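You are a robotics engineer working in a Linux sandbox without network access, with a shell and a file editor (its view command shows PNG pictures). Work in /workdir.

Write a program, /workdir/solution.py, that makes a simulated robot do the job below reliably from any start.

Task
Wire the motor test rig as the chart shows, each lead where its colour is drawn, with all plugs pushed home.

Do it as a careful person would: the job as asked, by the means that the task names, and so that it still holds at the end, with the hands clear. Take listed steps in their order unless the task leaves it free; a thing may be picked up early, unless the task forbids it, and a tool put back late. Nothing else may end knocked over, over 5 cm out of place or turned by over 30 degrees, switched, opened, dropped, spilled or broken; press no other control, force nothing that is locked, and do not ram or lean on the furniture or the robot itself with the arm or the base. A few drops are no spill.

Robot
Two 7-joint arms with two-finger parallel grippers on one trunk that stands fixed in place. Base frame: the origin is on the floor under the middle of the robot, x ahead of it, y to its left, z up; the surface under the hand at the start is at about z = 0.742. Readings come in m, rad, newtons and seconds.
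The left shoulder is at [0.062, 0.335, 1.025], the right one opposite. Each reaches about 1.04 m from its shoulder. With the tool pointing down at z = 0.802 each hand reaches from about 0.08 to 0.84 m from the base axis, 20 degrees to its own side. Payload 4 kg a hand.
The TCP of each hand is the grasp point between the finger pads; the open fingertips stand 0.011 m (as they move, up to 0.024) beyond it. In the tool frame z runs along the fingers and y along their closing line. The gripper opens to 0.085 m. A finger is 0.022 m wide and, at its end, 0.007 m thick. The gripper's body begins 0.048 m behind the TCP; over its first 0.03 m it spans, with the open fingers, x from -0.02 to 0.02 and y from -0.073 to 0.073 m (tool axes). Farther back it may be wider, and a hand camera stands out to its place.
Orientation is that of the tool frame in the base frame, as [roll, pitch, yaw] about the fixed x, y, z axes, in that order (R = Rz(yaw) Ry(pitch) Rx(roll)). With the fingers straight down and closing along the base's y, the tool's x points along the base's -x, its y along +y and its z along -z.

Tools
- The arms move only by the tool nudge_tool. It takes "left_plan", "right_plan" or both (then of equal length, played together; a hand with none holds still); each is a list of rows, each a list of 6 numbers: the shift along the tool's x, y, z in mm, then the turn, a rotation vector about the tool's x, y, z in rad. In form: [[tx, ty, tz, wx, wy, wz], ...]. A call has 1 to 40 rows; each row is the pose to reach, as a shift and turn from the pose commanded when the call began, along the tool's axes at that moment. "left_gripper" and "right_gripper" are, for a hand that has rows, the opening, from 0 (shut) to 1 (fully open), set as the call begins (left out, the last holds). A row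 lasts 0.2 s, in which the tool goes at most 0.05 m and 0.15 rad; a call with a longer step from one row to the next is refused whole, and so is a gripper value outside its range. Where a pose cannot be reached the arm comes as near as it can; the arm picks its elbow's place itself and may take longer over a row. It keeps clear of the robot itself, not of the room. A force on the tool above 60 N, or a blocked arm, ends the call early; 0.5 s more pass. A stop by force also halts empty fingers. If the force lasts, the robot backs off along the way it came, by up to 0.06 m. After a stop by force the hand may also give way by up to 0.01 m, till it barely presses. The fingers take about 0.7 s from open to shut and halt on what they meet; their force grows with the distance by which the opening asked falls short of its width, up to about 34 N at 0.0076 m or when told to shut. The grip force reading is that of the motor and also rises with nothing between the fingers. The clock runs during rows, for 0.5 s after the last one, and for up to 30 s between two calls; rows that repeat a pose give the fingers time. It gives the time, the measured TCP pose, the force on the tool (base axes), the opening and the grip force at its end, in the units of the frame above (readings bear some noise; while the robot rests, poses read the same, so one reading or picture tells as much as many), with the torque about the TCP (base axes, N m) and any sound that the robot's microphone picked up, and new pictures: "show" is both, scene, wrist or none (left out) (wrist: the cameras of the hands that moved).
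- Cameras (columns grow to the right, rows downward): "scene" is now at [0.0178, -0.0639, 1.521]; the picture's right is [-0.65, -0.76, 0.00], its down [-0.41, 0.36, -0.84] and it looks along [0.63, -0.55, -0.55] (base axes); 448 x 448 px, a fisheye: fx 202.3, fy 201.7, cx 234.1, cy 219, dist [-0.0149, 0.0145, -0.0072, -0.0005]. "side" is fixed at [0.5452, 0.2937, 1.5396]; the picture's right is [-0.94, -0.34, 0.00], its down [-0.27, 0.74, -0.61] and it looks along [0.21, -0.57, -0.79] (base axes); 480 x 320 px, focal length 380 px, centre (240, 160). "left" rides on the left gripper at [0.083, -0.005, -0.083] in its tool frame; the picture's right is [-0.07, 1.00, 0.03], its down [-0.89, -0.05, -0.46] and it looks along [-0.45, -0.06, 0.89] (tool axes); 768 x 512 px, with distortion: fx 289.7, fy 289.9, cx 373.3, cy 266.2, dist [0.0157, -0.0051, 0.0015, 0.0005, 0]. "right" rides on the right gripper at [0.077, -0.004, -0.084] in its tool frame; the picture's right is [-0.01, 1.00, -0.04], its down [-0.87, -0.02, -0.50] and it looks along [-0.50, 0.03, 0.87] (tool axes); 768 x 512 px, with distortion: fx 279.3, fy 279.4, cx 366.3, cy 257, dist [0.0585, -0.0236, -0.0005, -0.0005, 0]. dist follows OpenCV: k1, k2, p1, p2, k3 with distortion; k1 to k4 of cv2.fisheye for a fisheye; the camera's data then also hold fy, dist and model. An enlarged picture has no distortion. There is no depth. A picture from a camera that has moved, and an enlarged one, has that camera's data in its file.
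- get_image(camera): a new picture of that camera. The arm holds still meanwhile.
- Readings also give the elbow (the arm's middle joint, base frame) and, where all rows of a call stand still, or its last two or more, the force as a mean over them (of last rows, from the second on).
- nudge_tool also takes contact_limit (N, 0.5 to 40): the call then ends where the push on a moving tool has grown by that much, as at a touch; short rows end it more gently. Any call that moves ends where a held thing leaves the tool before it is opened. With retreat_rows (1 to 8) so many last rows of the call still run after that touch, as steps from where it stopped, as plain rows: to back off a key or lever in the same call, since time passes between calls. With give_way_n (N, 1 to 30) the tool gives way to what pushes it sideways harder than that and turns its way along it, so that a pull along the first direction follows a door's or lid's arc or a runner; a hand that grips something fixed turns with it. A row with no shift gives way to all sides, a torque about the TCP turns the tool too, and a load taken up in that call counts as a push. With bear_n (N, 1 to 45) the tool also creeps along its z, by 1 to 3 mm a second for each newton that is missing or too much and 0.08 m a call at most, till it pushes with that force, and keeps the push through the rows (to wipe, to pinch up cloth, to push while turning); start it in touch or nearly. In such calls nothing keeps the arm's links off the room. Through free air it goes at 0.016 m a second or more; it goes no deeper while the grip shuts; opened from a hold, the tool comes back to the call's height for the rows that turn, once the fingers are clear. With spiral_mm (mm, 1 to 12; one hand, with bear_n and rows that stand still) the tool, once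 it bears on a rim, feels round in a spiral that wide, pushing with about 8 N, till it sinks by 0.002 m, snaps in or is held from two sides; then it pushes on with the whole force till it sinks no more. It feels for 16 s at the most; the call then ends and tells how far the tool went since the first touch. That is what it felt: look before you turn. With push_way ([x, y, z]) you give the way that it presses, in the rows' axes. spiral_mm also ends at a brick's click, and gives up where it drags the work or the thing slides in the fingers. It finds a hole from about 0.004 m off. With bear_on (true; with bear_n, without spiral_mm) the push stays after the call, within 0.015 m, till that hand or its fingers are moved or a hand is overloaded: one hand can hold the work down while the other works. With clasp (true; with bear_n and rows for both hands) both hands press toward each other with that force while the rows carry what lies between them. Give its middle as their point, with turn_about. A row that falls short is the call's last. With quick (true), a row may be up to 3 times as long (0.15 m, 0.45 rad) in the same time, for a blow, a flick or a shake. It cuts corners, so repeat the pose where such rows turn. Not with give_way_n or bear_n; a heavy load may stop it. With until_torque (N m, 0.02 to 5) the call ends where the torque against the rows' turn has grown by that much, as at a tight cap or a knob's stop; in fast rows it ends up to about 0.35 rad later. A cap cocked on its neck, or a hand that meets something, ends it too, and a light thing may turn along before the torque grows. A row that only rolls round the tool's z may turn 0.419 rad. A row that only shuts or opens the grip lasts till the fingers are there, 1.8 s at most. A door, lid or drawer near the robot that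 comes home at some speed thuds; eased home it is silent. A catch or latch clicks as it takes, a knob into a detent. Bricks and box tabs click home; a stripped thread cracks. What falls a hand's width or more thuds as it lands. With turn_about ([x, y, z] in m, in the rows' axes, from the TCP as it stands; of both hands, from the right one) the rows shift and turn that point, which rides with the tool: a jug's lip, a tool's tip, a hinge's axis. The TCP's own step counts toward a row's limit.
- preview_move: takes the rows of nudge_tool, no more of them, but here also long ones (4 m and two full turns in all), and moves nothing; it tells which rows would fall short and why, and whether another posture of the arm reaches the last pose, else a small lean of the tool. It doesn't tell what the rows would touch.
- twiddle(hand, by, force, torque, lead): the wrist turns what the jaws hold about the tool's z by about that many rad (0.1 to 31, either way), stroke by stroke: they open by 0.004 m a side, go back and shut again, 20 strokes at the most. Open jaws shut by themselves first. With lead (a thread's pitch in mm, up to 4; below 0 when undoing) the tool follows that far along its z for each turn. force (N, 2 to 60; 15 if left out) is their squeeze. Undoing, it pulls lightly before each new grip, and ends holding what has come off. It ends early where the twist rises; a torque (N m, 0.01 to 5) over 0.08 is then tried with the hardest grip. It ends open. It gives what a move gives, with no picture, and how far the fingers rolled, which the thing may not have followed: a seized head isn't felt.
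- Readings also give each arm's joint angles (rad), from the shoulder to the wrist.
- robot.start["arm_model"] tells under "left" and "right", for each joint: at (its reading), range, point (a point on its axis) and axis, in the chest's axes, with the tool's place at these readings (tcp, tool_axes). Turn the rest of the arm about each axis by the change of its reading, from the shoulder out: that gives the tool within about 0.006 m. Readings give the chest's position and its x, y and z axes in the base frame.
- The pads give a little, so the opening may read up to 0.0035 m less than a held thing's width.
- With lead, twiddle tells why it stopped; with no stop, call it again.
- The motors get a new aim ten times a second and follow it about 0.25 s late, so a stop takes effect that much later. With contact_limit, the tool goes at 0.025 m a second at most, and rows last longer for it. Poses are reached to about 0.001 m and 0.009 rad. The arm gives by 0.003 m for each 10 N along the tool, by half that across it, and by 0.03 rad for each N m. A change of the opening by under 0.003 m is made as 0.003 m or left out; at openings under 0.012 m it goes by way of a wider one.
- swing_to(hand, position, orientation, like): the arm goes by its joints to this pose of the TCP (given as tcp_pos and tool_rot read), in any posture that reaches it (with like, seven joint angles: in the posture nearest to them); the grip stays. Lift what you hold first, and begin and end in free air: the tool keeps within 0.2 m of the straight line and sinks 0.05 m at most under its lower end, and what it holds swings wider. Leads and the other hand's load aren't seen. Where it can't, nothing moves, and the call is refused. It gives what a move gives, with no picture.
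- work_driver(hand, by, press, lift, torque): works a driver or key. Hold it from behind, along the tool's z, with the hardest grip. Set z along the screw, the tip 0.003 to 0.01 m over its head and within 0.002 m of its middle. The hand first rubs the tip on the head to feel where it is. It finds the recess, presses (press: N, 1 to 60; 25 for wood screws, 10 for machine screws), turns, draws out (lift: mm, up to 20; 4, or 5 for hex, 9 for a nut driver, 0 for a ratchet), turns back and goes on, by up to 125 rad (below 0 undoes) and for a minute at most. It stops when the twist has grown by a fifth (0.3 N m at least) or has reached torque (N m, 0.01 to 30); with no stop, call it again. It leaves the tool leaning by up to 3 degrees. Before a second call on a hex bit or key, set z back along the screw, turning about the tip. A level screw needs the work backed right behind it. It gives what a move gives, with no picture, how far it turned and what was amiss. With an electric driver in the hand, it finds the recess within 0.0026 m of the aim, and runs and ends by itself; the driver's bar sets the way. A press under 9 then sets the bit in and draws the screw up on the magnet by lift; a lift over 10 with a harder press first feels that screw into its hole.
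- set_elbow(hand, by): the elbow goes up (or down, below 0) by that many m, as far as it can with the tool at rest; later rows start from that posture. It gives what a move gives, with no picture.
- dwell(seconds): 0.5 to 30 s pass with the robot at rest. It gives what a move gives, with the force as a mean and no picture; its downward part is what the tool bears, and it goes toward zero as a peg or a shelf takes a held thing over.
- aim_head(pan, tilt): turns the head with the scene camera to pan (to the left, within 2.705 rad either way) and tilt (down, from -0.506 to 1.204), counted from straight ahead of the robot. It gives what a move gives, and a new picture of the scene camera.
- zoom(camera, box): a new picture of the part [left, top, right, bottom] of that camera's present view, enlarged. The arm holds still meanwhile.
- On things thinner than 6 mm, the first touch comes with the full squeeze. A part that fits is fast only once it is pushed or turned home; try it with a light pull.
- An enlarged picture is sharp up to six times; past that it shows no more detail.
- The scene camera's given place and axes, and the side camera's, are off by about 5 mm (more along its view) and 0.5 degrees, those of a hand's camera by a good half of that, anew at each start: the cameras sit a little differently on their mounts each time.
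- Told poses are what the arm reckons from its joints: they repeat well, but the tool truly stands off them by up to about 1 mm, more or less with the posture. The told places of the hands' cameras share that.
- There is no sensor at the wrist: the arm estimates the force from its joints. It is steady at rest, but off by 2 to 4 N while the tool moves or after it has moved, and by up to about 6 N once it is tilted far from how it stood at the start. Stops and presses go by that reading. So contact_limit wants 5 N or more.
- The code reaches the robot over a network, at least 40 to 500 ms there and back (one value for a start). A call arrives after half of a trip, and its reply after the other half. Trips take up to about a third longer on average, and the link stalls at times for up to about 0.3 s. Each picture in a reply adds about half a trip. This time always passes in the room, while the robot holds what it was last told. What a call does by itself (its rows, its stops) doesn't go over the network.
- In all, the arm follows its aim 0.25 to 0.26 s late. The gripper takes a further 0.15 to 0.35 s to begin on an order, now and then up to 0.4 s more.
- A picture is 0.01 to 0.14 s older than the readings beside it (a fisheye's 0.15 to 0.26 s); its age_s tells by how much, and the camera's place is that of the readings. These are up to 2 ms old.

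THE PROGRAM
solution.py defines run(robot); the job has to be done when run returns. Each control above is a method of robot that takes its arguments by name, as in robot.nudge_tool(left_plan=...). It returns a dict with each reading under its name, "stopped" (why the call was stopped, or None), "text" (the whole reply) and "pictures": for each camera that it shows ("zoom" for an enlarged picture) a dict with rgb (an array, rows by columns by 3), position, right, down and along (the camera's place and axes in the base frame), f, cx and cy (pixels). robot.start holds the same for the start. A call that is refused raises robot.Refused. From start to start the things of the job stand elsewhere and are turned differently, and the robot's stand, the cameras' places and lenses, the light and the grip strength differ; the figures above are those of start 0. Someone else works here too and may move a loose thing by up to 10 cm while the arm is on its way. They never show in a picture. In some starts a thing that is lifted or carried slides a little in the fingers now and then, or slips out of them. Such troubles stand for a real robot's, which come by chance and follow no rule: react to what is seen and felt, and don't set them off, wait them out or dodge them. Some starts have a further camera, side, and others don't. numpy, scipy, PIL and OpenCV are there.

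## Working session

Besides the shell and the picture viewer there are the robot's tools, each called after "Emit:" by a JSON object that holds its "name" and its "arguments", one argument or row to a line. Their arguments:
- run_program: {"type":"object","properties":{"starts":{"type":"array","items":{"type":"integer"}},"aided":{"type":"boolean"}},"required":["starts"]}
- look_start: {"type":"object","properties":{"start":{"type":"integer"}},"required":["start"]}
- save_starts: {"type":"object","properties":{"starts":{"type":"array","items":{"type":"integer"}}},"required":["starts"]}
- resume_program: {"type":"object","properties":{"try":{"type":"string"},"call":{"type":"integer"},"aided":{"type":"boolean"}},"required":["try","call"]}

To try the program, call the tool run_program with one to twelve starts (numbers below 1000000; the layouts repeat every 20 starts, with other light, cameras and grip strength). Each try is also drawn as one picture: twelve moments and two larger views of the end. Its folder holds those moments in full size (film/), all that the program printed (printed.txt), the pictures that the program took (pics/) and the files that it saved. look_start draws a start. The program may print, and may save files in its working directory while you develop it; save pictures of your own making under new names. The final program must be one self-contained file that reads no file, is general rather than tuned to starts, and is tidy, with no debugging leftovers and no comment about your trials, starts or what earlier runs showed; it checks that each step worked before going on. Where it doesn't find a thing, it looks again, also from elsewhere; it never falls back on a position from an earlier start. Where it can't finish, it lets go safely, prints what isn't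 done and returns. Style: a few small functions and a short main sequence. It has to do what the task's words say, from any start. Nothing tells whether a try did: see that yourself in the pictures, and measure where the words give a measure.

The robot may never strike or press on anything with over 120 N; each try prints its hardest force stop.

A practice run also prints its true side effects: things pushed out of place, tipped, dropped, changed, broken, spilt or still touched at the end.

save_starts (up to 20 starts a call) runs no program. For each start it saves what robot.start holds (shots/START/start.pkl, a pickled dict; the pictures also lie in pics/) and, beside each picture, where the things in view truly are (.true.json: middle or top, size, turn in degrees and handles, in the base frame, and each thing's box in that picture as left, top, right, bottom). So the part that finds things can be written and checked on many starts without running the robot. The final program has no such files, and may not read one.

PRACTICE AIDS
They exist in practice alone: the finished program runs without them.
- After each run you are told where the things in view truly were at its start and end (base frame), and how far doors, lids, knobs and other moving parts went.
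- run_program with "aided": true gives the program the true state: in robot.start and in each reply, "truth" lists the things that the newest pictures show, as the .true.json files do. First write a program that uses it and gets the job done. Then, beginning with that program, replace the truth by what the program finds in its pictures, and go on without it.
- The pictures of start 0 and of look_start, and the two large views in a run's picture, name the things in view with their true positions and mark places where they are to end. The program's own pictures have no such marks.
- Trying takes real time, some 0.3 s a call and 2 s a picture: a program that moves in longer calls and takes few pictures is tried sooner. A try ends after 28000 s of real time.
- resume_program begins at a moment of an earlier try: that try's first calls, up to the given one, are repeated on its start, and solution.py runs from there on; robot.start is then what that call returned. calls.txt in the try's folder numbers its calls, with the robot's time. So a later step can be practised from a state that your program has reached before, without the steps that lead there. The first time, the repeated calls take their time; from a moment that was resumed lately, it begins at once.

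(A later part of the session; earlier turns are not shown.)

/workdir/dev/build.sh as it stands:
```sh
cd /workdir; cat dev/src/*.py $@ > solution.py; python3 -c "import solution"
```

Emit:
{"name": "run_program", "arguments": {
  "starts": [742,715,716,717,718,719,727,762]
}}

```text
start 742: the program ran to its end; ended at 2874 s after 1294 calls; force stops 1, the hardest at 60 N; side effects: none; picture: runs/045_start742/film.png
truly, at the start (base frame, m): black lead middle [0.865, -0.175, 0.737]; black plug middle [0.867, -0.233, 0.737], turned -108.0 degrees; black plug middle [0.828, -0.137, 0.737], turned 91.0 degrees; red lead middle [0.778, -0.262, 0.735]; red plug middle [0.76, -0.08, 0.737], turned -84.0 degrees; red plug middle [0.778, -0.431, 0.737], turned 25.0 degrees; orange lead middle [0.686, -0.439, 0.743]; orange plug middle [0.67, -0.355, 0.741], turned -118.0 degrees; orange plug middle [0.619, -0.539, 0.739], turned -10.0 degrees; yellow lead middle [0.747, -0.567, 0.75]; yellow plug middle [0.696, -0.513, 0.737], turned -115.0 degrees; yellow plug middle [0.696, -0.61, 0.737], turned 97.0 degrees; blue lead middle [0.691, -0.388, 0.742]; blue plug middle [0.751, -0.234, 0.737], turned 17.0 degrees; blue plug middle [0.618, -0.502, 0.757], turned 133.0 degrees; crossbar middle [0.682, 0.264, 0.741], turned -102.0 degrees
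truly, at the end (base frame, m): black lead middle [0.619, -0.24, 0.781]; black plug middle [0.57, -0.332, 0.777], turned 141.0 degrees; black plug middle [0.614, -0.127, 0.777], turned -122.0 degrees; red lead middle [0.65, -0.191, 0.773]; red plug middle [0.595, -0.229, 0.777], turned -98.0 degrees; red plug middle [0.607, -0.167, 0.777], turned -123.0 degrees; orange lead middle [0.608, -0.321, 0.79]; orange plug middle [0.569, -0.369, 0.777], turned -99.0 degrees; orange plug middle [0.582, -0.265, 0.777], turned 38.0 degrees; yellow lead middle [0.583, -0.465, 0.787]; yellow plug middle [0.56, -0.411, 0.777], turned -49.0 degrees; yellow plug middle [0.54, -0.522, 0.777], turned -138.0 degrees; blue lead middle [0.591, -0.463, 0.78]; blue plug middle [0.553, -0.454, 0.777], turned -109.0 degrees; blue plug middle [0.533, -0.556, 0.777], turned -55.0 degrees
All plugs are home.
sim 2874 real 3163 cpu 152

start 715: the program ran to its end; ended at 1664 s after 862 calls; force stops 0; side effects: none; picture: runs/045_start715/film.png
truly, at the start (base frame, m): black lead middle [0.761, -0.213, 0.745]; black plug middle [0.752, -0.118, 0.742], turned 72.0 degrees; black plug middle [0.651, -0.228, 0.743], turned 50.0 degrees; red lead middle [0.673, -0.316, 0.749]; red plug middle [0.628, -0.375, 0.744], turned 37.0 degrees; red plug middle [0.755, -0.342, 0.741], turned 169.0 degrees; orange lead middle [0.681, -0.467, 0.741]; orange plug middle [0.742, -0.426, 0.741], turned -22.0 degrees; orange plug middle [0.667, -0.628, 0.741], turned -98.0 degrees; yellow lead middle [0.646, -0.535, 0.742]; yellow plug middle [0.619, -0.419, 0.743], turned -13.0 degrees; yellow plug middle [0.581, -0.647, 0.742], turned 172.0 degrees; blue lead middle [0.639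, -0.435, 0.747]; blue plug middle [0.577, -0.566, 0.744], turned -12.0 degrees; blue plug middle [0.634, -0.283, 0.744], turned -12.0 degrees; knurled nut middle [0.577, 0.093, 0.743], turned -124.0 degrees
truly, at the end (base frame, m): black lead middle [0.62, -0.252, 0.769]; black plug middle [0.546, -0.333, 0.781], turned -135.0 degrees; black plug middle [0.59, -0.129, 0.781], turned -109.0 degrees; red lead middle [0.615, -0.181, 0.787]; red plug middle [0.581, -0.164, 0.781], turned -44.0 degrees; red plug middle [0.569, -0.231, 0.781], turned -99.0 degrees; orange lead middle [0.623, -0.318, 0.777]; orange plug middle [0.56, -0.272, 0.781], turned -124.0 degrees; orange plug middle [0.539, -0.37, 0.781], turned -96.0 degrees; yellow lead middle [0.579, -0.482, 0.785]; yellow plug middle [0.528, -0.418, 0.781], turned -148.0 degrees; yellow plug middle [0.505, -0.523, 0.781], turned -156.0 degrees; blue lead middle [0.581, -0.52, 0.782]; blue plug middle [0.499, -0.559, 0.781], turned -104.0 degrees; blue plug middle [0.522, -0.454, 0.781], turned -98.0 degrees
All plugs are home.
sim 1664 real 2075 cpu 139

start 716: the program ran to its end; ended at 4778 s after 2500 calls; force stops 0; side effects: none; picture: runs/045_start716/film.png
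truly, at the start (base frame, m): black lead middle [0.737, -0.249, 0.764]; black plug middle [0.706, -0.251, 0.753], turned -170.0 degrees; black plug middle [0.723, -0.289, 0.751], turned 161.0 degrees; red lead middle [0.738, -0.262, 0.754]; red plug middle [0.719, -0.348, 0.751], turned 166.0 degrees; red plug middle [0.727, -0.191, 0.752], turned 85.0 degrees; orange lead middle [0.803, -0.169, 0.756]; orange plug middle [0.824, -0.271, 0.751], turned 140.0 degrees; orange plug middle [0.871, -0.047, 0.751], turned -8.0 degrees; yellow lead middle [0.792, -0.512, 0.748]; yellow plug middle [0.692, -0.48, 0.754], turned 176.0 degrees; yellow plug middle [0.757, -0.615, 0.752], turned 156.0 degrees; blue lead middle [0.735, -0.576, 0.751]; blue plug middle [0.739, -0.477, 0.773], turned -93.0 degrees; blue plug middle [0.638, -0.561, 0.751], turned 85.0 degrees
truly, at the end (base frame, m): black lead middle [0.662, -0.188, 0.795]; black plug middle [0.63, -0.076, 0.791], turned 102.0 degrees; black plug middle [0.627, -0.28, 0.791], turned -65.0 degrees; red lead middle [0.676, -0.188, 0.793]; red plug middle [0.632, -0.18, 0.791], turned -89.0 degrees; red plug middle [0.635, -0.117, 0.791], turned -117.0 degrees; orange lead middle [0.675, -0.215, 0.789]; orange plug middle [0.63, -0.219, 0.791], turned -84.0 degrees; orange plug middle [0.623, -0.318, 0.791], turned -23.0 degrees; yellow lead middle [0.687, -0.391, 0.789]; yellow plug middle [0.623, -0.367, 0.791], turned -84.0 degrees; yellow plug middle [0.617, -0.475, 0.791], turned -95.0 degrees; blue lead middle [0.676, -0.403, 0.788]; blue plug middle [0.614, -0.511, 0.791], turned -32.0 degrees; blue plug middle [0.621, -0.407, 0.791], turned -75.0 degrees
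All plugs are home.
sim 4778 real 5715 cpu 479

start 717: the program ran to its end; ended at 1516 s after 722 calls; force stops 0; side effects: none; picture: runs/045_start717/film.png
truly, at the start (base frame, m): black lead middle [0.771, -0.096, 0.767]; black plug middle [0.733, -0.162, 0.755], turned -10.0 degrees; black plug middle [0.714, -0.071, 0.756], turned 108.0 degrees; red lead middle [0.721, -0.28, 0.754]; red plug middle [0.634, -0.366, 0.758], turned -4.0 degrees; red plug middle [0.722, -0.284, 0.755], turned -118.0 degrees; orange lead middle [0.705, -0.242, 0.764]; orange plug middle [0.664, -0.168, 0.756], turned -59.0 degrees; orange plug middle [0.663, -0.246, 0.756], turned 171.0 degrees; yellow lead middle [0.784, -0.509, 0.763]; yellow plug middle [0.705, -0.47, 0.755], turned -45.0 degrees; yellow plug middle [0.698, -0.514, 0.755], turned -17.0 degrees; blue lead middle [0.712, -0.552, 0.756]; blue plug middle [0.642, -0.543, 0.755], turned 154.0 degrees; blue plug middle [0.668, -0.62, 0.755], turned -143.0 degrees; knurled nut middle [0.55, 0.126, 0.756], turned -111.0 degrees
truly, at the end (base frame, m): black lead middle [0.599, -0.195, 0.797]; black plug middle [0.564, -0.305, 0.795], turned -114.0 degrees; black plug middle [0.579, -0.098, 0.795], turned -102.0 degrees; red lead middle [0.624, -0.179, 0.809]; red plug middle [0.576, -0.139, 0.795], turned -120.0 degrees; red plug middle [0.572, -0.201, 0.795], turned -85.0 degrees; orange lead middle [0.554, -0.312, 0.809]; orange plug middle [0.565, -0.245, 0.795], turned -171.0 degrees; orange plug middle [0.56, -0.34, 0.795], turned -47.0 degrees; yellow lead middle [0.609, -0.429, 0.796]; yellow plug middle [0.558, -0.389, 0.795], turned -93.0 degrees; yellow plug middle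 [0.55, -0.496, 0.795], turned -94.0 degrees; blue lead middle [0.624, -0.499, 0.776]; blue plug middle [0.553, -0.432, 0.795], turned -142.0 degrees; blue plug middle [0.547, -0.537, 0.795], turned -111.0 degrees
All plugs are home.
sim 1516 real 2013 cpu 126

start 718: the program ran to its end; ended at 1934 s after 1011 calls; force stops 1, the hardest at 60 N; side effects: none; picture: runs/045_start718/film.png
truly, at the start (base frame, m): black lead middle [0.848, -0.071, 0.744]; black plug middle [0.771, -0.035, 0.748], turned 76.0 degrees; black plug middle [0.809, -0.034, 0.747], turned -57.0 degrees; red lead middle [0.661, -0.218, 0.774]; red plug middle [0.671, -0.104, 0.747], turned -134.0 degrees; red plug middle [0.669, -0.188, 0.747], turned 34.0 degrees; orange lead middle [0.764, -0.078, 0.745]; orange plug middle [0.715, 0.068, 0.747], turned 136.0 degrees; orange plug middle [0.759, -0.098, 0.747], turned -165.0 degrees; yellow lead middle [0.678, -0.384, 0.75]; yellow plug middle [0.661, -0.485, 0.75], turned 138.0 degrees; yellow plug middle [0.688, -0.243, 0.748], turned 180.0 degrees; blue lead middle [0.741, -0.442, 0.745]; blue plug middle [0.678, -0.341, 0.748], turned -15.0 degrees; blue plug middle [0.768, -0.548, 0.748], turned 155.0 degrees; knurled nut middle [0.567, 0.149, 0.748], turned -76.0 degrees
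truly, at the end (base frame, m): black lead middle [0.637, -0.136, 0.786]; black plug middle [0.587, -0.229, 0.787], turned -89.0 degrees; black plug middle [0.589, -0.024, 0.787], turned -113.0 degrees; red lead middle [0.566, -0.11, 0.777]; red plug middle [0.589, -0.062, 0.787], turned -88.0 degrees; red plug middle [0.582, -0.131, 0.787], turned 148.0 degrees; orange lead middle [0.611, -0.184, 0.793]; orange plug middle [0.587, -0.27, 0.787], turned -91.0 degrees; orange plug middle [0.587, -0.165, 0.787], turned -55.0 degrees; yellow lead middle [0.649, -0.381, 0.78]; yellow plug middle [0.586, -0.317, 0.787], turned -111.0 degrees; yellow plug middle [0.585, -0.423, 0.787], turned -98.0 degrees; blue lead middle [0.651, -0.413, 0.791]; blue plug middle [0.585, -0.464, 0.787], turned -109.0 degrees; blue plug middle [0.585, -0.358, 0.787], turned -138.0 degrees
All plugs are home.
sim 1934 real 2356 cpu 164

start 719: the program ran to its end; ended at 1365 s after 696 calls; force stops 0; side effects: none; picture: runs/045_start719/film.png
truly, at the start (base frame, m): black lead middle [0.776, -0.103, 0.763]; black plug middle [0.697, -0.056, 0.75], turned 82.0 degrees; black plug middle [0.686, -0.127, 0.751], turned 156.0 degrees; red lead middle [0.865, -0.202, 0.754]; red plug middle [0.917, -0.16, 0.747], turned -23.0 degrees; red plug middle [0.817, -0.188, 0.747], turned 169.0 degrees; orange lead middle [0.666, -0.441, 0.752]; orange plug middle [0.647, -0.451, 0.748], turned 50.0 degrees; orange plug middle [0.654, -0.543, 0.748], turned -164.0 degrees; yellow lead middle [0.737, -0.435, 0.748]; yellow plug middle [0.676, -0.504, 0.75], turned 172.0 degrees; yellow plug middle [0.765, -0.368, 0.748], turned -19.0 degrees; blue lead middle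 [0.68, -0.503, 0.755]; blue plug middle [0.7, -0.611, 0.747], turned -142.0 degrees; blue plug middle [0.639, -0.414, 0.767], turned 3.0 degrees; knurled nut middle [0.628, 0.124, 0.749], turned -65.0 degrees
truly, at the end (base frame, m): black lead middle [0.666, -0.182, 0.783]; black plug middle [0.592, -0.275, 0.787], turned -98.0 degrees; black plug middle [0.621, -0.07, 0.787], turned -99.0 degrees; red lead middle [0.639, -0.124, 0.805]; red plug middle [0.605, -0.17, 0.787], turned -47.0 degrees; red plug middle [0.61, -0.112, 0.787], turned 158.0 degrees; orange lead middle [0.647, -0.244, 0.797]; orange plug middle [0.6, -0.215, 0.788], turned -126.0 degrees; orange plug middle [0.586, -0.315, 0.787], turned -111.0 degrees; yellow lead middle [0.618, -0.458, 0.803]; yellow plug middle [0.564, -0.467, 0.787], turned -115.0 degrees; yellow plug middle [0.579, -0.362, 0.787], turned -130.0 degrees; blue lead middle [0.61, -0.478, 0.806]; blue plug middle [0.572, -0.402, 0.787], turned -155.0 degrees; blue plug middle [0.559, -0.506, 0.787], turned -112.0 degrees
All plugs are home.
sim 1365 real 1843 cpu 111

start 727: the program ran to its end; ended at 1872 s after 843 calls; force stops 1, the hardest at 60 N; side effects: none; picture: runs/045_start727/film.png
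truly, at the start (base frame, m): black lead middle [0.69, -0.101, 0.745]; black plug middle [0.623, 0.018, 0.738], turned 170.0 degrees; black plug middle [0.687, -0.208, 0.741], turned -113.0 degrees; red lead middle [0.725, -0.035, 0.738]; red plug middle [0.702, 0.039, 0.738], turned 130.0 degrees; red plug middle [0.762, -0.151, 0.738], turned -149.0 degrees; orange lead middle [0.695, -0.432, 0.741]; orange plug middle [0.682, -0.532, 0.739], turned 175.0 degrees; orange plug middle [0.641, -0.443, 0.739], turned 58.0 degrees; yellow lead middle [0.7, -0.482, 0.741]; yellow plug middle [0.646, -0.513, 0.738], turned -69.0 degrees; yellow plug middle [0.669, -0.585, 0.739], turned -110.0 degrees; blue lead middle [0.714, -0.469, 0.745]; blue plug middle [0.743, -0.424, 0.738], turned 119.0 degrees; blue plug middle [0.652, -0.548, 0.738], turned 154.0 degrees; black detector middle [0.645, 0.152, 0.744], turned -92.0 degrees
truly, at the end (base frame, m): black lead middle [0.605, -0.124, 0.778]; black plug middle [0.572, -0.243, 0.778], turned -94.0 degrees; black plug middle [0.585, -0.04, 0.779], turned 163.0 degrees; red lead middle [0.663, -0.125, 0.78]; red plug middle [0.586, -0.078, 0.778], turned -118.0 degrees; red plug middle [0.58, -0.142, 0.778], turned -114.0 degrees; orange lead middle [0.582, -0.278, 0.786]; orange plug middle [0.567, -0.285, 0.778], turned -135.0 degrees; orange plug middle [0.57, -0.178, 0.778], turned 52.0 degrees; yellow lead middle [0.592, -0.383, 0.793]; yellow plug middle [0.564, -0.33, 0.778], turned -122.0 degrees; yellow plug middle [0.555, -0.436, 0.778], turned -117.0 degrees; blue lead middle [0.598, -0.409, 0.785]; blue plug middle [0.552, -0.475, 0.778], turned -104.0 degrees; blue plug middle [0.56, -0.37, 0.778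], turned -125.0 degrees
All plugs are home.
sim 1872 real 2231 cpu 133

start 762: the program ran to its end; ended at 2004 s after 935 calls; force stops 0; side effects: none; picture: runs/045_start762/film.png
truly, at the start (base frame, m): black lead middle [0.866, -0.175, 0.737]; black plug middle [0.868, -0.233, 0.737], turned -108.0 degrees; black plug middle [0.828, -0.137, 0.737], turned 91.0 degrees; red lead middle [0.778, -0.262, 0.735]; red plug middle [0.759, -0.079, 0.737], turned -84.0 degrees; red plug middle [0.779, -0.43, 0.737], turned 20.0 degrees; orange lead middle [0.685, -0.439, 0.75]; orange plug middle [0.669, -0.354, 0.74], turned -116.0 degrees; orange plug middle [0.62, -0.541, 0.737], turned 26.0 degrees; yellow lead middle [0.747, -0.567, 0.75]; yellow plug middle [0.696, -0.513, 0.737], turned -115.0 degrees; yellow plug middle [0.696, -0.61, 0.737], turned 97.0 degrees; blue lead middle [0.693, -0.391, 0.743]; blue plug middle [0.751, -0.233, 0.737], turned 127.0 degrees; blue plug middle [0.63, -0.525, 0.746], turned 165.0 degrees; knurled nut middle [0.586, 0.128, 0.738], turned -142.0 degrees
truly, at the end (base frame, m): black lead middle [0.606, -0.242, 0.777]; black plug middle [0.576, -0.33, 0.777], turned -109.0 degrees; black plug middle [0.615, -0.126, 0.777], turned -99.0 degrees; red lead middle [0.651, -0.187, 0.774]; red plug middle [0.596, -0.228, 0.777], turned -83.0 degrees; red plug middle [0.607, -0.167, 0.777], turned -127.0 degrees; orange lead middle [0.589, -0.358, 0.784]; orange plug middle [0.565, -0.372, 0.777], turned 166.0 degrees; orange plug middle [0.583, -0.271, 0.777], turned 154.0 degrees; yellow lead middle [0.6, -0.475, 0.788]; yellow plug middle [0.559, -0.417, 0.777], turned -149.0 degrees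; yellow plug middle [0.539, -0.522, 0.777], turned -159.0 degrees; blue lead middle [0.59, -0.461, 0.789]; blue plug middle [0.553, -0.454, 0.777], turned -104.0 degrees; blue plug middle [0.534, -0.557, 0.777], turned -80.0 degrees
All plugs are home.
sim 2004 real 2334 cpu 131
```

```bash
cd /workdir; sh dev/build.sh; grep "PRESS\|HOIST\|REJECT\|SETBACK\|TWIST\| laid" runs/045_start716/log.txt | sed 's/ <.*//; s/SETBACK //; s/ h .*//; s/TWIST.*/TW/; s/laid.*/L/; s/ [0-9]*s\] */:/; s/^\[//' | tr '\n' ';' | cut -c1-2400; echo; python3 dev/t92.py 45 45 2 | cut -c1-150; grep -c "thud" runs/045_*/log.txt | tr '\n' ' '; echo; grep -c "left the tool" runs/045_*/log.txt | sed 's/.*start//; s/.log.txt//' | tr '\n' ' '; echo; grep -h "SETBACK there is no way to a" runs/045_*/log.txt | wc -l
```

```text
137:PRESS 9 0;181:L;226:PRESS 7 0;252:L;307:PRESS 3 0;326:the fingers missed the plug;357:L;408:PRESS 5 0;437:L;491:PRESS 2 0;525:PRESS 1 0;552:L;579:L;601:the plug has turned too far in the fingers;607:L;612:PRESS 8 None;662:PRESS 6 0;687:something is in the way of the fingers;713:the hand was held up on its way;715:the hand was held up on its way;720:L;756:a cord is between the fingers;830:PRESS 8 5.0;830:REJECT 8;840:TW;875:PRESS 8 4.1;875:REJECT 8;883:TW;912:PRESS 8 3.4;912:REJECT 8;922:TW;958:PRESS 8 5.5;958:REJECT 8;967:TW;1000:PRESS 8 2.7;1000:REJECT 8;1017:the hand was held up on its way;1019:the hand was held up on its way;1025:L;1030:PRESS 8 None;1046:something is in the way of the fingers;1066:the fingers missed the plug;1084:the hand was held up on its way;1092:L;1092:REJECT 6;1111:the hand was held up on its way;1121:L;1126:PRESS 6 None;1187:PRESS 6 0;1249:PRESS 8 0;1273:L;1318:PRESS 4 0;1345:the hand was held up on its way;1347:the hand was held up on its way;1352:L;1470:no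 black plug was found;1543:no black plug was found;1543:REJECT 4;1563:HOISTED;1570:L;1578:PRESS 4 None;1621:PRESS 4 0;1728:no black plug was found;1801:no black plug was found;1888:no black plug was found;1888:REJECT 1;1910:L;1915:PRESS 1 None;1948:the hand was held up on its way;1958:PRESS 0 None;2053:the fingers missed the plug;2073:the hand was held up on its way;2085:PRESS 0 None;2106:something is in the way of the fingers;2130:L;2154:L;2158:PRESS 0 None;2165:PRESS 1 None;2172:PRESS 2 0;2176:PRESS 3 0;2180:PRESS 4 0;2184:PRESS 5 0;2188:PRESS 6 0;2192:PRESS 7 0;2196:PRESS 8 0;2200:PRESS 9 0;2276:PRESS 0 2.6;2276:REJECT 0;2287:TW;2317:PRESS 0 3.1;2317:REJECT 0;2327:TW;2348:PRESS 0 0;2383:L;2446:PRESS 1 0;2450:PRESS 0 0;2454:PRESS 1 0;2458:PRESS 2 0;2462:PRESS 3 0;2466:PRESS 4 0;2470:PRESS 5 0;2474:PRESS 6 0;2478:PRESS 7 0;2482:PRESS 8 0;2486:PRESS 9 0;2490:end;

runs/045_start715 lowest elbow [360. 203.] wrist [236.  80.] swivel [1.24 1.46] 0
runs/045_start716 lowest elbow [285. 313.] wrist [239.  71.] swivel [1.45 1.49] 0
runs/045_start717 lowest elbow [443. 348.] wrist [255. 112.] swivel [0.99 0.91] 0
runs/045_start718 lowest elbow [451. 274.] wrist [287. 100.] swivel [0.97 1.54] 0
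runs/045_start719 lowest elbow [334. 332.] wrist [232.  60.] swivel [1.45 1.23] 0
runs/045_start727 lowest elbow [447. 335.] wrist [278.  88.] swivel [0.94 1.18] 0
runs/045_start742 lowest elbow [171. 324.] wrist [237. 124.] swivel [1.87 1.24] 0
runs/045_start762 lowest elbow [373. 202.] wrist [271.  54.] swivel [1.24 1.46] 0
runs/045_start715/log.txt:0 runs/045_start716/log.txt:1 runs/045_start717/log.txt:0 runs/045_start718/log.txt:0 runs/045_start719/log.txt:0 runs/045_start727/log.txt:0 runs/045_start742/log.txt:0 runs/045_start762/log.txt:0 
715:1 716:2 717:0 718:0 719:1 727:0 742:0 762:0 
0
```

```bash
cd /workdir; python3 dev/t91.py 45 200 2 | grep -v lowest | cut -c1-130; cmp solution.py dev/old/solution045.py && echo clean-build; grep -n "open(\|pickle\|truth\|_log" solution.py | grep -v "def \|open_"; python3 -m pyflakes solution.py 2>/dev/null; ls -d runs/*start8[0-9][0-9] shots/8[0-9][0-9] 2>/dev/null
```

```text
  29 65.2 nudge_tool st0 L elbow [459. 273. 171.] wrist [335.  -8. 239.] sw -1.87 F [-0.1  0.6  0. ] q [ 0.17  1.88 -1.69  1.86  0
clean-build
```

Emit:
{"name": "run_program", "arguments": {
  "starts": [800,801,802,803,804,805,806,807,808,809,810,811]
}}

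```text
start 800: the program ran to its end; ended at 2493 s after 1236 calls; force stops 1, the hardest at 85 N; side effects: none; picture: runs/046_start800/film.png
truly, at the start (base frame, m): black lead middle [0.736, -0.054, 0.758]; black plug middle [0.733, -0.013, 0.748], turned 0.0 degrees; black plug middle [0.659, 0.023, 0.748], turned -84.0 degrees; red lead middle [0.717, -0.145, 0.751]; red plug middle [0.656, -0.129, 0.751], turned -4.0 degrees; red plug middle [0.655, -0.201, 0.751], turned 74.0 degrees; orange lead middle [0.698, -0.453, 0.749]; orange plug middle [0.705, -0.57, 0.748], turned -67.0 degrees; orange plug middle [0.644, -0.477, 0.748], turned 152.0 degrees; yellow lead middle [0.734, -0.383, 0.75]; yellow plug middle [0.642, -0.285, 0.751], turned 153.0 degrees; yellow plug middle [0.706, -0.52, 0.748], turned -92.0 degrees; blue lead middle [0.676, -0.525, 0.759]; blue plug middle [0.599, -0.539, 0.749], turned 104.0 degrees; blue plug middle [0.637, -0.536, 0.748], turned 160.0 degrees; knurled nut middle [0.561, 0.194, 0.749], turned -110.0 degrees
truly, at the end (base frame, m): black lead middle [0.601, -0.135, 0.793]; black plug middle [0.569, -0.244, 0.788], turned -97.0 degrees; black plug middle [0.584, -0.039, 0.788], turned -119.0 degrees; red lead middle [0.624, -0.11, 0.783]; red plug middle [0.569, -0.144, 0.788], turned 121.0 degrees; red plug middle [0.582, -0.077, 0.788], turned -95.0 degrees; orange lead middle [0.611, -0.29, 0.788]; orange plug middle [0.573, -0.181, 0.788], turned -79.0 degrees; orange plug middle [0.565, -0.285, 0.788], turned -119.0 degrees; yellow lead middle [0.575, -0.387, 0.79]; yellow plug middle [0.551, -0.439, 0.788], turned -154.0 degrees; yellow plug middle [0.559, -0.333, 0.788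], turned -162.0 degrees; blue lead middle [0.588, -0.395, 0.802]; blue plug middle [0.55, -0.476, 0.788], turned -100.0 degrees; blue plug middle [0.553, -0.366, 0.788], turned 32.0 degrees
All plugs are home.

start 801: the program ran to its end; ended at 3538 s after 1700 calls; force stops 0; side effects: none; picture: runs/046_start801/film.png
truly, at the start (base frame, m): black lead middle [0.863, 0.035, 0.746]; black plug middle [0.873, 0.115, 0.738], turned 64.0 degrees; black plug middle [0.814, 0.078, 0.738], turned -148.0 degrees; red lead middle [0.786, 0.003, 0.738]; red plug middle [0.714, 0.131, 0.739], turned 71.0 degrees; red plug middle [0.777, -0.118, 0.738], turned -166.0 degrees; orange lead middle [0.709, -0.189, 0.749]; orange plug middle [0.689, -0.276, 0.742], turned -11.0 degrees; orange plug middle [0.68, -0.143, 0.741], turned 8.0 degrees; yellow lead middle [0.718, -0.269, 0.738]; yellow plug middle [0.687, -0.1, 0.738], turned 121.0 degrees; yellow plug middle [0.691, -0.429, 0.741], turned -45.0 degrees; blue lead middle [0.784, -0.299, 0.762]; blue plug middle [0.822, -0.329, 0.739], turned 108.0 degrees; blue plug middle [0.69, -0.234, 0.741], turned 28.0 degrees; crossbar middle [0.603, 0.437, 0.742], turned -68.0 degrees
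truly, at the end (base frame, m): black lead middle [0.669, -0.07, 0.767]; black plug middle [0.596, 0.03, 0.778], turned -87.0 degrees; black plug middle [0.604, -0.176, 0.778], turned -81.0 degrees; red lead middle [0.654, -0.045, 0.772]; red plug middle [0.598, -0.01, 0.778], turned -91.0 degrees; red plug middle [0.6, -0.076, 0.778], turned -106.0 degrees; orange lead middle [0.612, -0.154, 0.779]; orange plug middle [0.595, -0.117, 0.778], turned 123.0 degrees; orange plug middle [0.606, -0.218, 0.778], turned -113.0 degrees; yellow lead middle [0.685, -0.307, 0.787]; yellow plug middle [0.608, -0.264, 0.778], turned -108.0 degrees; yellow plug middle [0.612, -0.367, 0.778], turned -58.0 degrees; blue lead middle [0.675, -0.34, 0.804]; blue plug middle [0.609, -0.304, 0.778], turned -108.0 degrees; blue plug middle [0.614, -0.408, 0.779], turned -64.0 degrees
All plugs are home.

start 802: the program ran to its end; ended at 2732 s after 1356 calls; force stops 2, the hardest at 802 N; side effects: none; picture: runs/046_start802/film.png
truly, at the start (base frame, m): black lead middle [0.865, -0.175, 0.737]; black plug middle [0.868, -0.234, 0.737], turned -108.0 degrees; black plug middle [0.828, -0.137, 0.737], turned 91.0 degrees; red lead middle [0.778, -0.262, 0.734]; red plug middle [0.759, -0.079, 0.737], turned -84.0 degrees; red plug middle [0.779, -0.431, 0.737], turned 29.0 degrees; orange lead middle [0.686, -0.439, 0.75]; orange plug middle [0.672, -0.354, 0.741], turned -116.0 degrees; orange plug middle [0.618, -0.539, 0.738], turned 67.0 degrees; yellow lead middle [0.747, -0.567, 0.75]; yellow plug middle [0.696, -0.513, 0.737], turned -115.0 degrees; yellow plug middle [0.696, -0.61, 0.737], turned 97.0 degrees; blue lead middle [0.69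, -0.391, 0.744]; blue plug middle [0.75, -0.234, 0.737], turned 21.0 degrees; blue plug middle [0.621, -0.521, 0.752], turned 154.0 degrees; knurled nut middle [0.586, 0.127, 0.738], turned -142.0 degrees
truly, at the end (base frame, m): black lead middle [0.613, -0.238, 0.777]; black plug middle [0.572, -0.333, 0.777], turned 167.0 degrees; black plug middle [0.614, -0.127, 0.777], turned -115.0 degrees; red lead middle [0.659, -0.214, 0.775]; red plug middle [0.595, -0.227, 0.777], turned -67.0 degrees; red plug middle [0.607, -0.167, 0.777], turned -122.0 degrees; orange lead middle [0.593, -0.354, 0.781]; orange plug middle [0.569, -0.369, 0.778], turned -97.0 degrees; orange plug middle [0.588, -0.268, 0.777], turned -96.0 degrees; yellow lead middle [0.555, -0.516, 0.786]; yellow plug middle [0.56, -0.415, 0.777], turned -121.0 degrees; yellow plug middle [0.541, -0.518, 0.777], turned -77.0 degrees; blue lead middle [0.576, -0.469, 0.782]; blue plug middle [0.533, -0.56, 0.777], turned -121.0 degrees; blue plug middle [0.553, -0.452, 0.777], turned -81.0 degrees
All plugs are home.

start 803: the program ran to its end; ended at 2380 s after 1062 calls; force stops 0; side effects: none; picture: runs/046_start803/film.png
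truly, at the start (base frame, m): black lead middle [0.672, -0.303, 0.757]; black plug middle [0.688, -0.223, 0.743], turned -67.0 degrees; black plug middle [0.687, -0.349, 0.74], turned 2.0 degrees; red lead middle [0.808, -0.156, 0.746]; red plug middle [0.866, -0.111, 0.741], turned 49.0 degrees; red plug middle [0.855, -0.076, 0.742], turned -165.0 degrees; orange lead middle [0.801, -0.074, 0.738]; orange plug middle [0.748, -0.008, 0.74], turned 114.0 degrees; orange plug middle [0.76, -0.053, 0.741], turned 172.0 degrees; yellow lead middle [0.68, -0.574, 0.741]; yellow plug middle [0.644, -0.648, 0.745], turned 0.0 degrees; yellow plug middle [0.666, -0.579, 0.741], turned 104.0 degrees; blue lead middle [0.69, -0.56, 0.742]; blue plug middle [0.751, -0.506, 0.741], turned -80.0 degrees; blue plug middle [0.772, -0.587, 0.741], turned 20.0 degrees; knurled nut middle [0.583, 0.116, 0.742], turned -111.0 degrees
truly, at the end (base frame, m): black lead middle [0.658, -0.228, 0.787]; black plug middle [0.601, -0.324, 0.78], turned -88.0 degrees; black plug middle [0.623, -0.119, 0.78], turned -103.0 degrees; red lead middle [0.656, -0.216, 0.792]; red plug middle [0.617, -0.162, 0.78], turned -147.0 degrees; red plug middle [0.611, -0.221, 0.781], turned -67.0 degrees; orange lead middle [0.638, -0.296, 0.787]; orange plug middle [0.607, -0.265, 0.78], turned -118.0 degrees; orange plug middle [0.595, -0.367, 0.78], turned -145.0 degrees; yellow lead middle [0.623, -0.467, 0.789]; yellow plug middle [0.59, -0.413, 0.78], turned -144.0 degrees; yellow plug middle [0.575, -0.52, 0.78], turned 167.0 degrees; blue lead middle [0.611, -0.473, 0.786]; blue plug middle [0.586, -0.453, 0.78], turned -148.0 degrees; blue plug middle [0.575, -0.558, 0.78], turned -125.0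 degrees
All plugs are home.

start 804: the program ran to its end; ended at 1704 s after 824 calls; force stops 0; side effects: none; picture: runs/046_start804/film.png
truly, at the start (base frame, m): black lead middle [0.629, 0.552, 0.752]; black plug middle [0.613, 0.557, 0.75], turned 157.0 degrees; black plug middle [0.623, 0.468, 0.75], turned -175.0 degrees; red lead middle [0.692, 0.452, 0.752]; red plug middle [0.671, 0.364, 0.75], turned -24.0 degrees; red plug middle [0.742, 0.382, 0.75], turned 128.0 degrees; orange lead middle [0.629, 0.439, 0.754]; orange plug middle [0.703, 0.307, 0.755], turned -6.0 degrees; orange plug middle [0.54, 0.574, 0.75], turned 16.0 degrees; yellow lead middle [0.749, 0.294, 0.756]; yellow plug middle [0.626, 0.328, 0.751], turned -178.0 degrees; yellow plug middle [0.82, 0.211, 0.75], turned -154.0 degrees; blue lead middle [0.871, 0.128, 0.748]; blue plug middle [0.916, 0.077, 0.75], turned -87.0 degrees; blue plug middle [0.839, 0.04, 0.75], turned -160.0 degrees; square pillar middle [0.475, 0.657, 0.811], turned -87.0 degrees
truly, at the end (base frame, m): black lead middle [0.55, 0.324, 0.793]; black plug middle [0.455, 0.391, 0.79], turned -55.0 degrees; black plug middle [0.589, 0.23, 0.79], turned -97.0 degrees; red lead middle [0.543, 0.362, 0.787]; red plug middle [0.518, 0.305, 0.79], turned 159.0 degrees; red plug middle [0.481, 0.358, 0.79], turned -97.0 degrees; orange lead middle [0.608, 0.295, 0.79]; orange plug middle [0.614, 0.199, 0.79], turned -106.0 degrees; orange plug middle [0.549, 0.277, 0.79], turned -104.0 degrees; yellow lead middle [0.672, 0.177, 0.792]; yellow plug middle [0.644, 0.163, 0.79], turned -108.0 degrees; yellow plug middle [0.712, 0.081, 0.79], turned -123.0 degrees; blue lead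 middle [0.759, 0.094, 0.804]; blue plug middle [0.738, 0.049, 0.79], turned -132.0 degrees; blue plug middle [0.669, 0.132, 0.79], turned -123.0 degrees; square pillar middle [0.475, 0.657, 0.811], turned -87.0 degrees
All plugs are home.

start 805: the program ran to its end; ended at 1934 s after 912 calls; force stops 0; side effects: none; picture: runs/046_start805/film.png
truly, at the start (base frame, m): black lead middle [0.726, -0.104, 0.751]; black plug middle [0.68, -0.171, 0.748], turned -178.0 degrees; black plug middle [0.679, -0.096, 0.744], turned -17.0 degrees; red lead middle [0.775, -0.139, 0.753]; red plug middle [0.753, -0.201, 0.744], turned -165.0 degrees; red plug middle [0.814, -0.189, 0.744], turned -160.0 degrees; orange lead middle [0.753, -0.137, 0.751]; orange plug middle [0.767, 0.012, 0.744], turned -1.0 degrees; orange plug middle [0.697, -0.235, 0.744], turned -19.0 degrees; yellow lead middle [0.768, -0.289, 0.749]; yellow plug middle [0.703, -0.3, 0.744], turned -20.0 degrees; yellow plug middle [0.726, -0.253, 0.746], turned -171.0 degrees; blue lead middle [0.805, -0.505, 0.746]; blue plug middle [0.789, -0.542, 0.748], turned 84.0 degrees; blue plug middle [0.795, -0.409, 0.745], turned -16.0 degrees; knurled nut middle [0.584, 0.133, 0.745], turned -54.0 degrees
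truly, at the end (base frame, m): black lead middle [0.609, -0.189, 0.791]; black plug middle [0.608, -0.248, 0.784], turned -135.0 degrees; black plug middle [0.596, -0.041, 0.784], turned -137.0 degrees; red lead middle [0.647, -0.143, 0.788]; red plug middle [0.6, -0.08, 0.784], turned -108.0 degrees; red plug middle [0.601, -0.14, 0.784], turned -28.0 degrees; orange lead middle [0.655, -0.265, 0.782]; orange plug middle [0.611, -0.287, 0.784], turned -127.0 degrees; orange plug middle [0.604, -0.187, 0.784], turned -148.0 degrees; yellow lead middle [0.584, -0.388, 0.779]; yellow plug middle [0.613, -0.328, 0.784], turned -33.0 degrees; yellow plug middle [0.621, -0.438, 0.784], turned -97.0 degrees; blue lead middle [0.687, -0.418, 0.775]; blue plug middle [0.616, -0.374, 0.784], turned -133.0 degrees; blue plug middle [0.623, -0.48, 0.784], turned -118.0 degrees; crossbar middle [0.533, 0.385, 0.748], turned -73.0 degrees
All plugs are home.

start 806: the program ran to its end; ended at 1604 s after 876 calls; force stops 0; side effects: none; picture: runs/046_start806/film.png
truly, at the start (base frame, m): black lead middle [0.706, -0.109, 0.75]; black plug middle [0.702, -0.181, 0.741], turned -5.0 degrees; black plug middle [0.696, -0.138, 0.741], turned 33.0 degrees; red lead middle [0.859, -0.007, 0.739]; red plug middle [0.824, 0.086, 0.741], turned 36.0 degrees; red plug middle [0.816, -0.042, 0.741], turned 25.0 degrees; orange lead middle [0.792, -0.217, 0.76]; orange plug middle [0.756, -0.217, 0.741], turned -163.0 degrees; orange plug middle [0.761, -0.279, 0.741], turned 162.0 degrees; yellow lead middle [0.816, -0.327, 0.746]; yellow plug middle [0.757, -0.322, 0.741], turned 2.0 degrees; yellow plug middle [0.755, -0.377, 0.741], turned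 146.0 degrees; blue lead middle [0.809, -0.432, 0.752]; blue plug middle [0.787, -0.43, 0.744], turned 73.0 degrees; blue plug middle [0.711, -0.44, 0.741], turned 156.0 degrees; square pillar middle [0.726, 0.202, 0.802], turned -101.0 degrees
truly, at the end (base frame, m): black lead middle [0.616, -0.097, 0.787]; black plug middle [0.606, -0.175, 0.781], turned -149.0 degrees; black plug middle [0.598, 0.031, 0.781], turned -156.0 degrees; red lead middle [0.591, -0.037, 0.784]; red plug middle [0.604, -0.07, 0.781], turned -82.0 degrees; red plug middle [0.597, -0.009, 0.781], turned 176.0 degrees; orange lead middle [0.623, -0.093, 0.782]; orange plug middle [0.605, -0.108, 0.781], turned -58.0 degrees; orange plug middle [0.609, -0.213, 0.781], turned -98.0 degrees; yellow lead middle [0.678, -0.338, 0.78]; yellow plug middle [0.609, -0.261, 0.781], turned -135.0 degrees; yellow plug middle [0.612, -0.368, 0.781], turned -149.0 degrees; blue lead middle [0.663, -0.346, 0.79]; blue plug middle [0.612, -0.3, 0.781], turned -114.0 degrees; blue plug middle [0.616, -0.406, 0.781], turned -102.0 degrees; crossbar middle [0.566, 0.475, 0.745], turned -75.0 degrees
All plugs are home.

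start 807: the program ran to its end; ended at 2604 s after 1397 calls; force stops 0; side effects: none; picture: runs/046_start807/film.png
truly, at the start (base frame, m): black lead middle [0.69, -0.101, 0.745]; black plug middle [0.623, 0.018, 0.738], turned 171.0 degrees; black plug middle [0.687, -0.208, 0.741], turned -112.0 degrees; red lead middle [0.724, -0.035, 0.738]; red plug middle [0.701, 0.039, 0.738], turned 135.0 degrees; red plug middle [0.761, -0.152, 0.738], turned -148.0 degrees; orange lead middle [0.695, -0.432, 0.741]; orange plug middle [0.682, -0.532, 0.739], turned 174.0 degrees; orange plug middle [0.642, -0.442, 0.738], turned 124.0 degrees; yellow lead middle [0.7, -0.483, 0.741]; yellow plug middle [0.647, -0.514, 0.738], turned -59.0 degrees; yellow plug middle [0.669, -0.585, 0.738], turned -110.0 degrees; blue lead middle [0.715, -0.469, 0.745]; blue plug middle [0.743, -0.423, 0.738], turned 116.0 degrees; blue plug middle [0.652, -0.548, 0.738], turned -178.0 degrees; knurled nut middle [0.554, 0.181, 0.74], turned -44.0 degrees
truly, at the end (base frame, m): black lead middle [0.635, -0.157, 0.767]; black plug middle [0.59, -0.037, 0.778], turned -106.0 degrees; black plug middle [0.569, -0.246, 0.779], turned -158.0 degrees; red lead middle [0.618, -0.14, 0.791]; red plug middle [0.579, -0.137, 0.778], turned -29.0 degrees; red plug middle [0.586, -0.078, 0.778], turned -121.0 degrees; orange lead middle [0.577, -0.317, 0.786]; orange plug middle [0.567, -0.285, 0.778], turned -141.0 degrees; orange plug middle [0.575, -0.184, 0.779], turned -161.0 degrees; yellow lead middle [0.586, -0.394, 0.783]; yellow plug middle [0.555, -0.436, 0.778], turned -110.0 degrees; yellow plug middle [0.564, -0.331, 0.778], turned -126.0 degrees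; blue lead middle [0.572, -0.403, 0.786]; blue plug middle [0.552, -0.473, 0.778], turned -69.0 degrees; blue plug middle [0.561, -0.369, 0.778], turned -101.0 degrees
All plugs are home.

start 808: the program ran to its end; ended at 2034 s after 931 calls; force stops 0; side effects: none; picture: runs/046_start808/film.png
truly, at the start (base frame, m): black lead middle [0.867, -0.225, 0.751]; black plug middle [0.813, -0.263, 0.753], turned -128.0 degrees; black plug middle [0.885, -0.161, 0.752], turned 41.0 degrees; red lead middle [0.612, -0.478, 0.782]; red plug middle [0.734, -0.466, 0.753], turned -50.0 degrees; red plug middle [0.63, -0.546, 0.753], turned -11.0 degrees; orange lead middle [0.771, -0.302, 0.755]; orange plug middle [0.732, -0.369, 0.755], turned -20.0 degrees; orange plug middle [0.683, -0.32, 0.755], turned -12.0 degrees; yellow lead middle [0.676, -0.559, 0.752]; yellow plug middle [0.647, -0.437, 0.755], turned -27.0 degrees; yellow plug middle [0.616, -0.636, 0.752], turned -148.0 degrees; blue lead middle [0.665, -0.606, 0.754]; blue plug middle [0.649, -0.5, 0.754], turned -6.0 degrees; blue plug middle [0.593, -0.733, 0.752], turned 71.0 degrees; knurled nut middle [0.615, 0.023, 0.754], turned -108.0 degrees
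truly, at the end (base frame, m): black lead middle [0.635, -0.323, 0.799]; black plug middle [0.581, -0.381, 0.792], turned 177.0 degrees; black plug middle [0.625, -0.178, 0.792], turned -163.0 degrees; red lead middle [0.618, -0.316, 0.796]; red plug middle [0.62, -0.214, 0.792], turned -101.0 degrees; red plug middle [0.605, -0.28, 0.792], turned -136.0 degrees; orange lead middle [0.601, -0.339, 0.812]; orange plug middle [0.592, -0.313, 0.792], turned 31.0 degrees; orange plug middle [0.57, -0.418, 0.793], turned 116.0 degrees; yellow lead middle [0.626, -0.517, 0.81]; yellow plug middle [0.568, -0.462, 0.792], turned -104.0 degrees; yellow plug middle [0.546, -0.566, 0.792], turned -101.0 degrees; blue lead middle [0.591, -0.562, 0.792]; blue plug middle [0.552, -0.501, 0.793], turned 108.0 degrees; blue plug middle [0.537, -0.607, 0.793], turned -125.0 degrees
All plugs are home.

start 809: the program ran to its end; ended at 3146 s after 1506 calls; force stops 0; side effects: none; picture: runs/046_start809/film.png
truly, at the start (base frame, m): black lead middle [0.791, -0.158, 0.742]; black plug middle [0.803, -0.238, 0.745], turned -103.0 degrees; black plug middle [0.672, -0.159, 0.747], turned -128.0 degrees; red lead middle [0.828, -0.203, 0.742]; red plug middle [0.791, -0.155, 0.745], turned 143.0 degrees; red plug middle [0.779, -0.202, 0.744], turned 107.0 degrees; orange lead middle [0.732, -0.164, 0.743]; orange plug middle [0.777, -0.036, 0.744], turned 45.0 degrees; orange plug middle [0.725, -0.247, 0.744], turned -5.0 degrees; yellow lead middle [0.685, -0.507, 0.753]; yellow plug middle [0.604, -0.557, 0.744], turned -100.0 degrees; yellow plug middle [0.666, -0.584, 0.744], turned -133.0 degrees; blue lead middle [0.716, -0.406, 0.749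]; blue plug middle [0.662, -0.312, 0.744], turned -88.0 degrees; blue plug middle [0.751, -0.336, 0.744], turned 178.0 degrees; knurled nut middle [0.536, 0.152, 0.745], turned -127.0 degrees
truly, at the end (base frame, m): black lead middle [0.637, -0.182, 0.789]; black plug middle [0.579, -0.265, 0.784], turned -135.0 degrees; black plug middle [0.598, -0.056, 0.784], turned -99.0 degrees; red lead middle [0.635, -0.11, 0.788]; red plug middle [0.593, -0.099, 0.784], turned -147.0 degrees; red plug middle [0.589, -0.16, 0.784], turned -92.0 degrees; orange lead middle [0.633, -0.238, 0.777]; orange plug middle [0.578, -0.198, 0.784], turned 63.0 degrees; orange plug middle [0.576, -0.304, 0.784], turned -121.0 degrees; yellow lead middle [0.614, -0.415, 0.796]; yellow plug middle [0.564, -0.453, 0.784], turned -72.0 degrees; blue lead middle [0.633, -0.433, 0.788]; blue plug middle [0.569, -0.388, 0.784], turned -97.0 degrees; blue plug middle [0.56, -0.492, 0.784], turned -55.0 degrees
All plugs are home.

start 810: the program ran to its end; ended at 2197 s after 1061 calls; force stops 1, the hardest at 60 N; side effects: none; picture: runs/046_start810/film.png
truly, at the start (base frame, m): black lead middle [0.776, -0.178, 0.764]; black plug middle [0.792, -0.134, 0.755], turned 124.0 degrees; black plug middle [0.665, -0.176, 0.757], turned -11.0 degrees; red lead middle [0.714, -0.265, 0.752]; red plug middle [0.764, -0.118, 0.755], turned 42.0 degrees; red plug middle [0.617, -0.399, 0.759], turned 62.0 degrees; orange lead middle [0.652, -0.327, 0.785]; orange plug middle [0.647, -0.212, 0.758], turned 170.0 degrees; orange plug middle [0.63, -0.356, 0.755], turned -178.0 degrees; yellow lead middle [0.728, -0.471, 0.756]; yellow plug middle [0.649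, -0.418, 0.758], turned 169.0 degrees; yellow plug middle [0.643, -0.499, 0.777], turned -101.0 degrees; blue lead middle [0.762, -0.483, 0.755]; blue plug middle [0.766, -0.344, 0.755], turned -11.0 degrees; blue plug middle [0.685, -0.635, 0.755], turned 60.0 degrees; knurled nut middle [0.566, 0.057, 0.756], turned -61.0 degrees
truly, at the end (base frame, m): black lead middle [0.57, -0.268, 0.811]; black plug middle [0.547, -0.338, 0.795], turned -49.0 degrees; black plug middle [0.581, -0.141, 0.795], turned 166.0 degrees; red lead middle [0.623, -0.245, 0.789]; red plug middle [0.561, -0.244, 0.795], turned 146.0 degrees; red plug middle [0.579, -0.178, 0.795], turned -103.0 degrees; orange lead middle [0.556, -0.316, 0.81]; orange plug middle [0.541, -0.379, 0.795], turned -77.0 degrees; orange plug middle [0.559, -0.282, 0.795], turned -122.0 degrees; yellow lead middle [0.577, -0.513, 0.793]; yellow plug middle [0.512, -0.533, 0.795], turned -123.0 degrees; yellow plug middle [0.532, -0.426, 0.795], turned -102.0 degrees; blue lead middle [0.58, -0.532, 0.792]; blue plug middle [0.504, -0.572, 0.795], turned -124.0 degrees; blue plug middle [0.523, -0.468, 0.795], turned -154.0 degrees
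All plugs are home.

start 811: the program ran to its end; ended at 1855 s after 951 calls; force stops 0; side effects: none; picture: runs/046_start811/film.png
truly, at the start (base frame, m): black lead middle [0.855, 0.054, 0.757]; black plug middle [0.762, 0.029, 0.752], turned 55.0 degrees; black plug middle [0.813, 0.001, 0.754], turned -91.0 degrees; red lead middle [0.736, -0.132, 0.755]; red plug middle [0.699, -0.189, 0.756], turned 148.0 degrees; red plug middle [0.704, -0.049, 0.754], turned -2.0 degrees; orange lead middle [0.737, -0.369, 0.751]; orange plug middle [0.709, -0.344, 0.752], turned -116.0 degrees; orange plug middle [0.692, -0.478, 0.756], turned 153.0 degrees; yellow lead middle [0.77, -0.409, 0.758]; yellow plug middle [0.78, -0.558, 0.752], turned 133.0 degrees; yellow plug middle [0.708, -0.295, 0.754], turned -66.0 degrees; blue lead middle [0.807, -0.544, 0.753]; blue plug middle [0.709, -0.534, 0.752], turned 47.0 degrees; blue plug middle [0.747, -0.576, 0.752], turned 142.0 degrees; knurled nut middle [0.628, 0.195, 0.753], turned -136.0 degrees
truly, at the end (base frame, m): black lead middle [0.682, -0.151, 0.789]; black plug middle [0.62, -0.257, 0.792], turned -91.0 degrees; black plug middle [0.625, -0.053, 0.792], turned -135.0 degrees; red lead middle [0.655, -0.137, 0.81]; red plug middle [0.622, -0.158, 0.792], turned -133.0 degrees; red plug middle [0.625, -0.091, 0.792], turned -95.0 degrees; orange lead middle [0.669, -0.241, 0.792]; orange plug middle [0.618, -0.3, 0.792], turned -131.0 degrees; orange plug middle [0.621, -0.197, 0.792], turned -123.0 degrees; yellow lead middle [0.658, -0.369, 0.789]; yellow plug middle [0.614, -0.451, 0.792], turned -98.0 degrees; yellow plug middle [0.61, -0.345, 0.792], turned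 120.0 degrees; blue lead middle [0.663, -0.404, 0.795]; blue plug middle [0.615, -0.38, 0.792], turned -46.0 degrees; blue plug middle [0.612, -0.488, 0.793], turned -55.0 degrees
All plugs are home.
```

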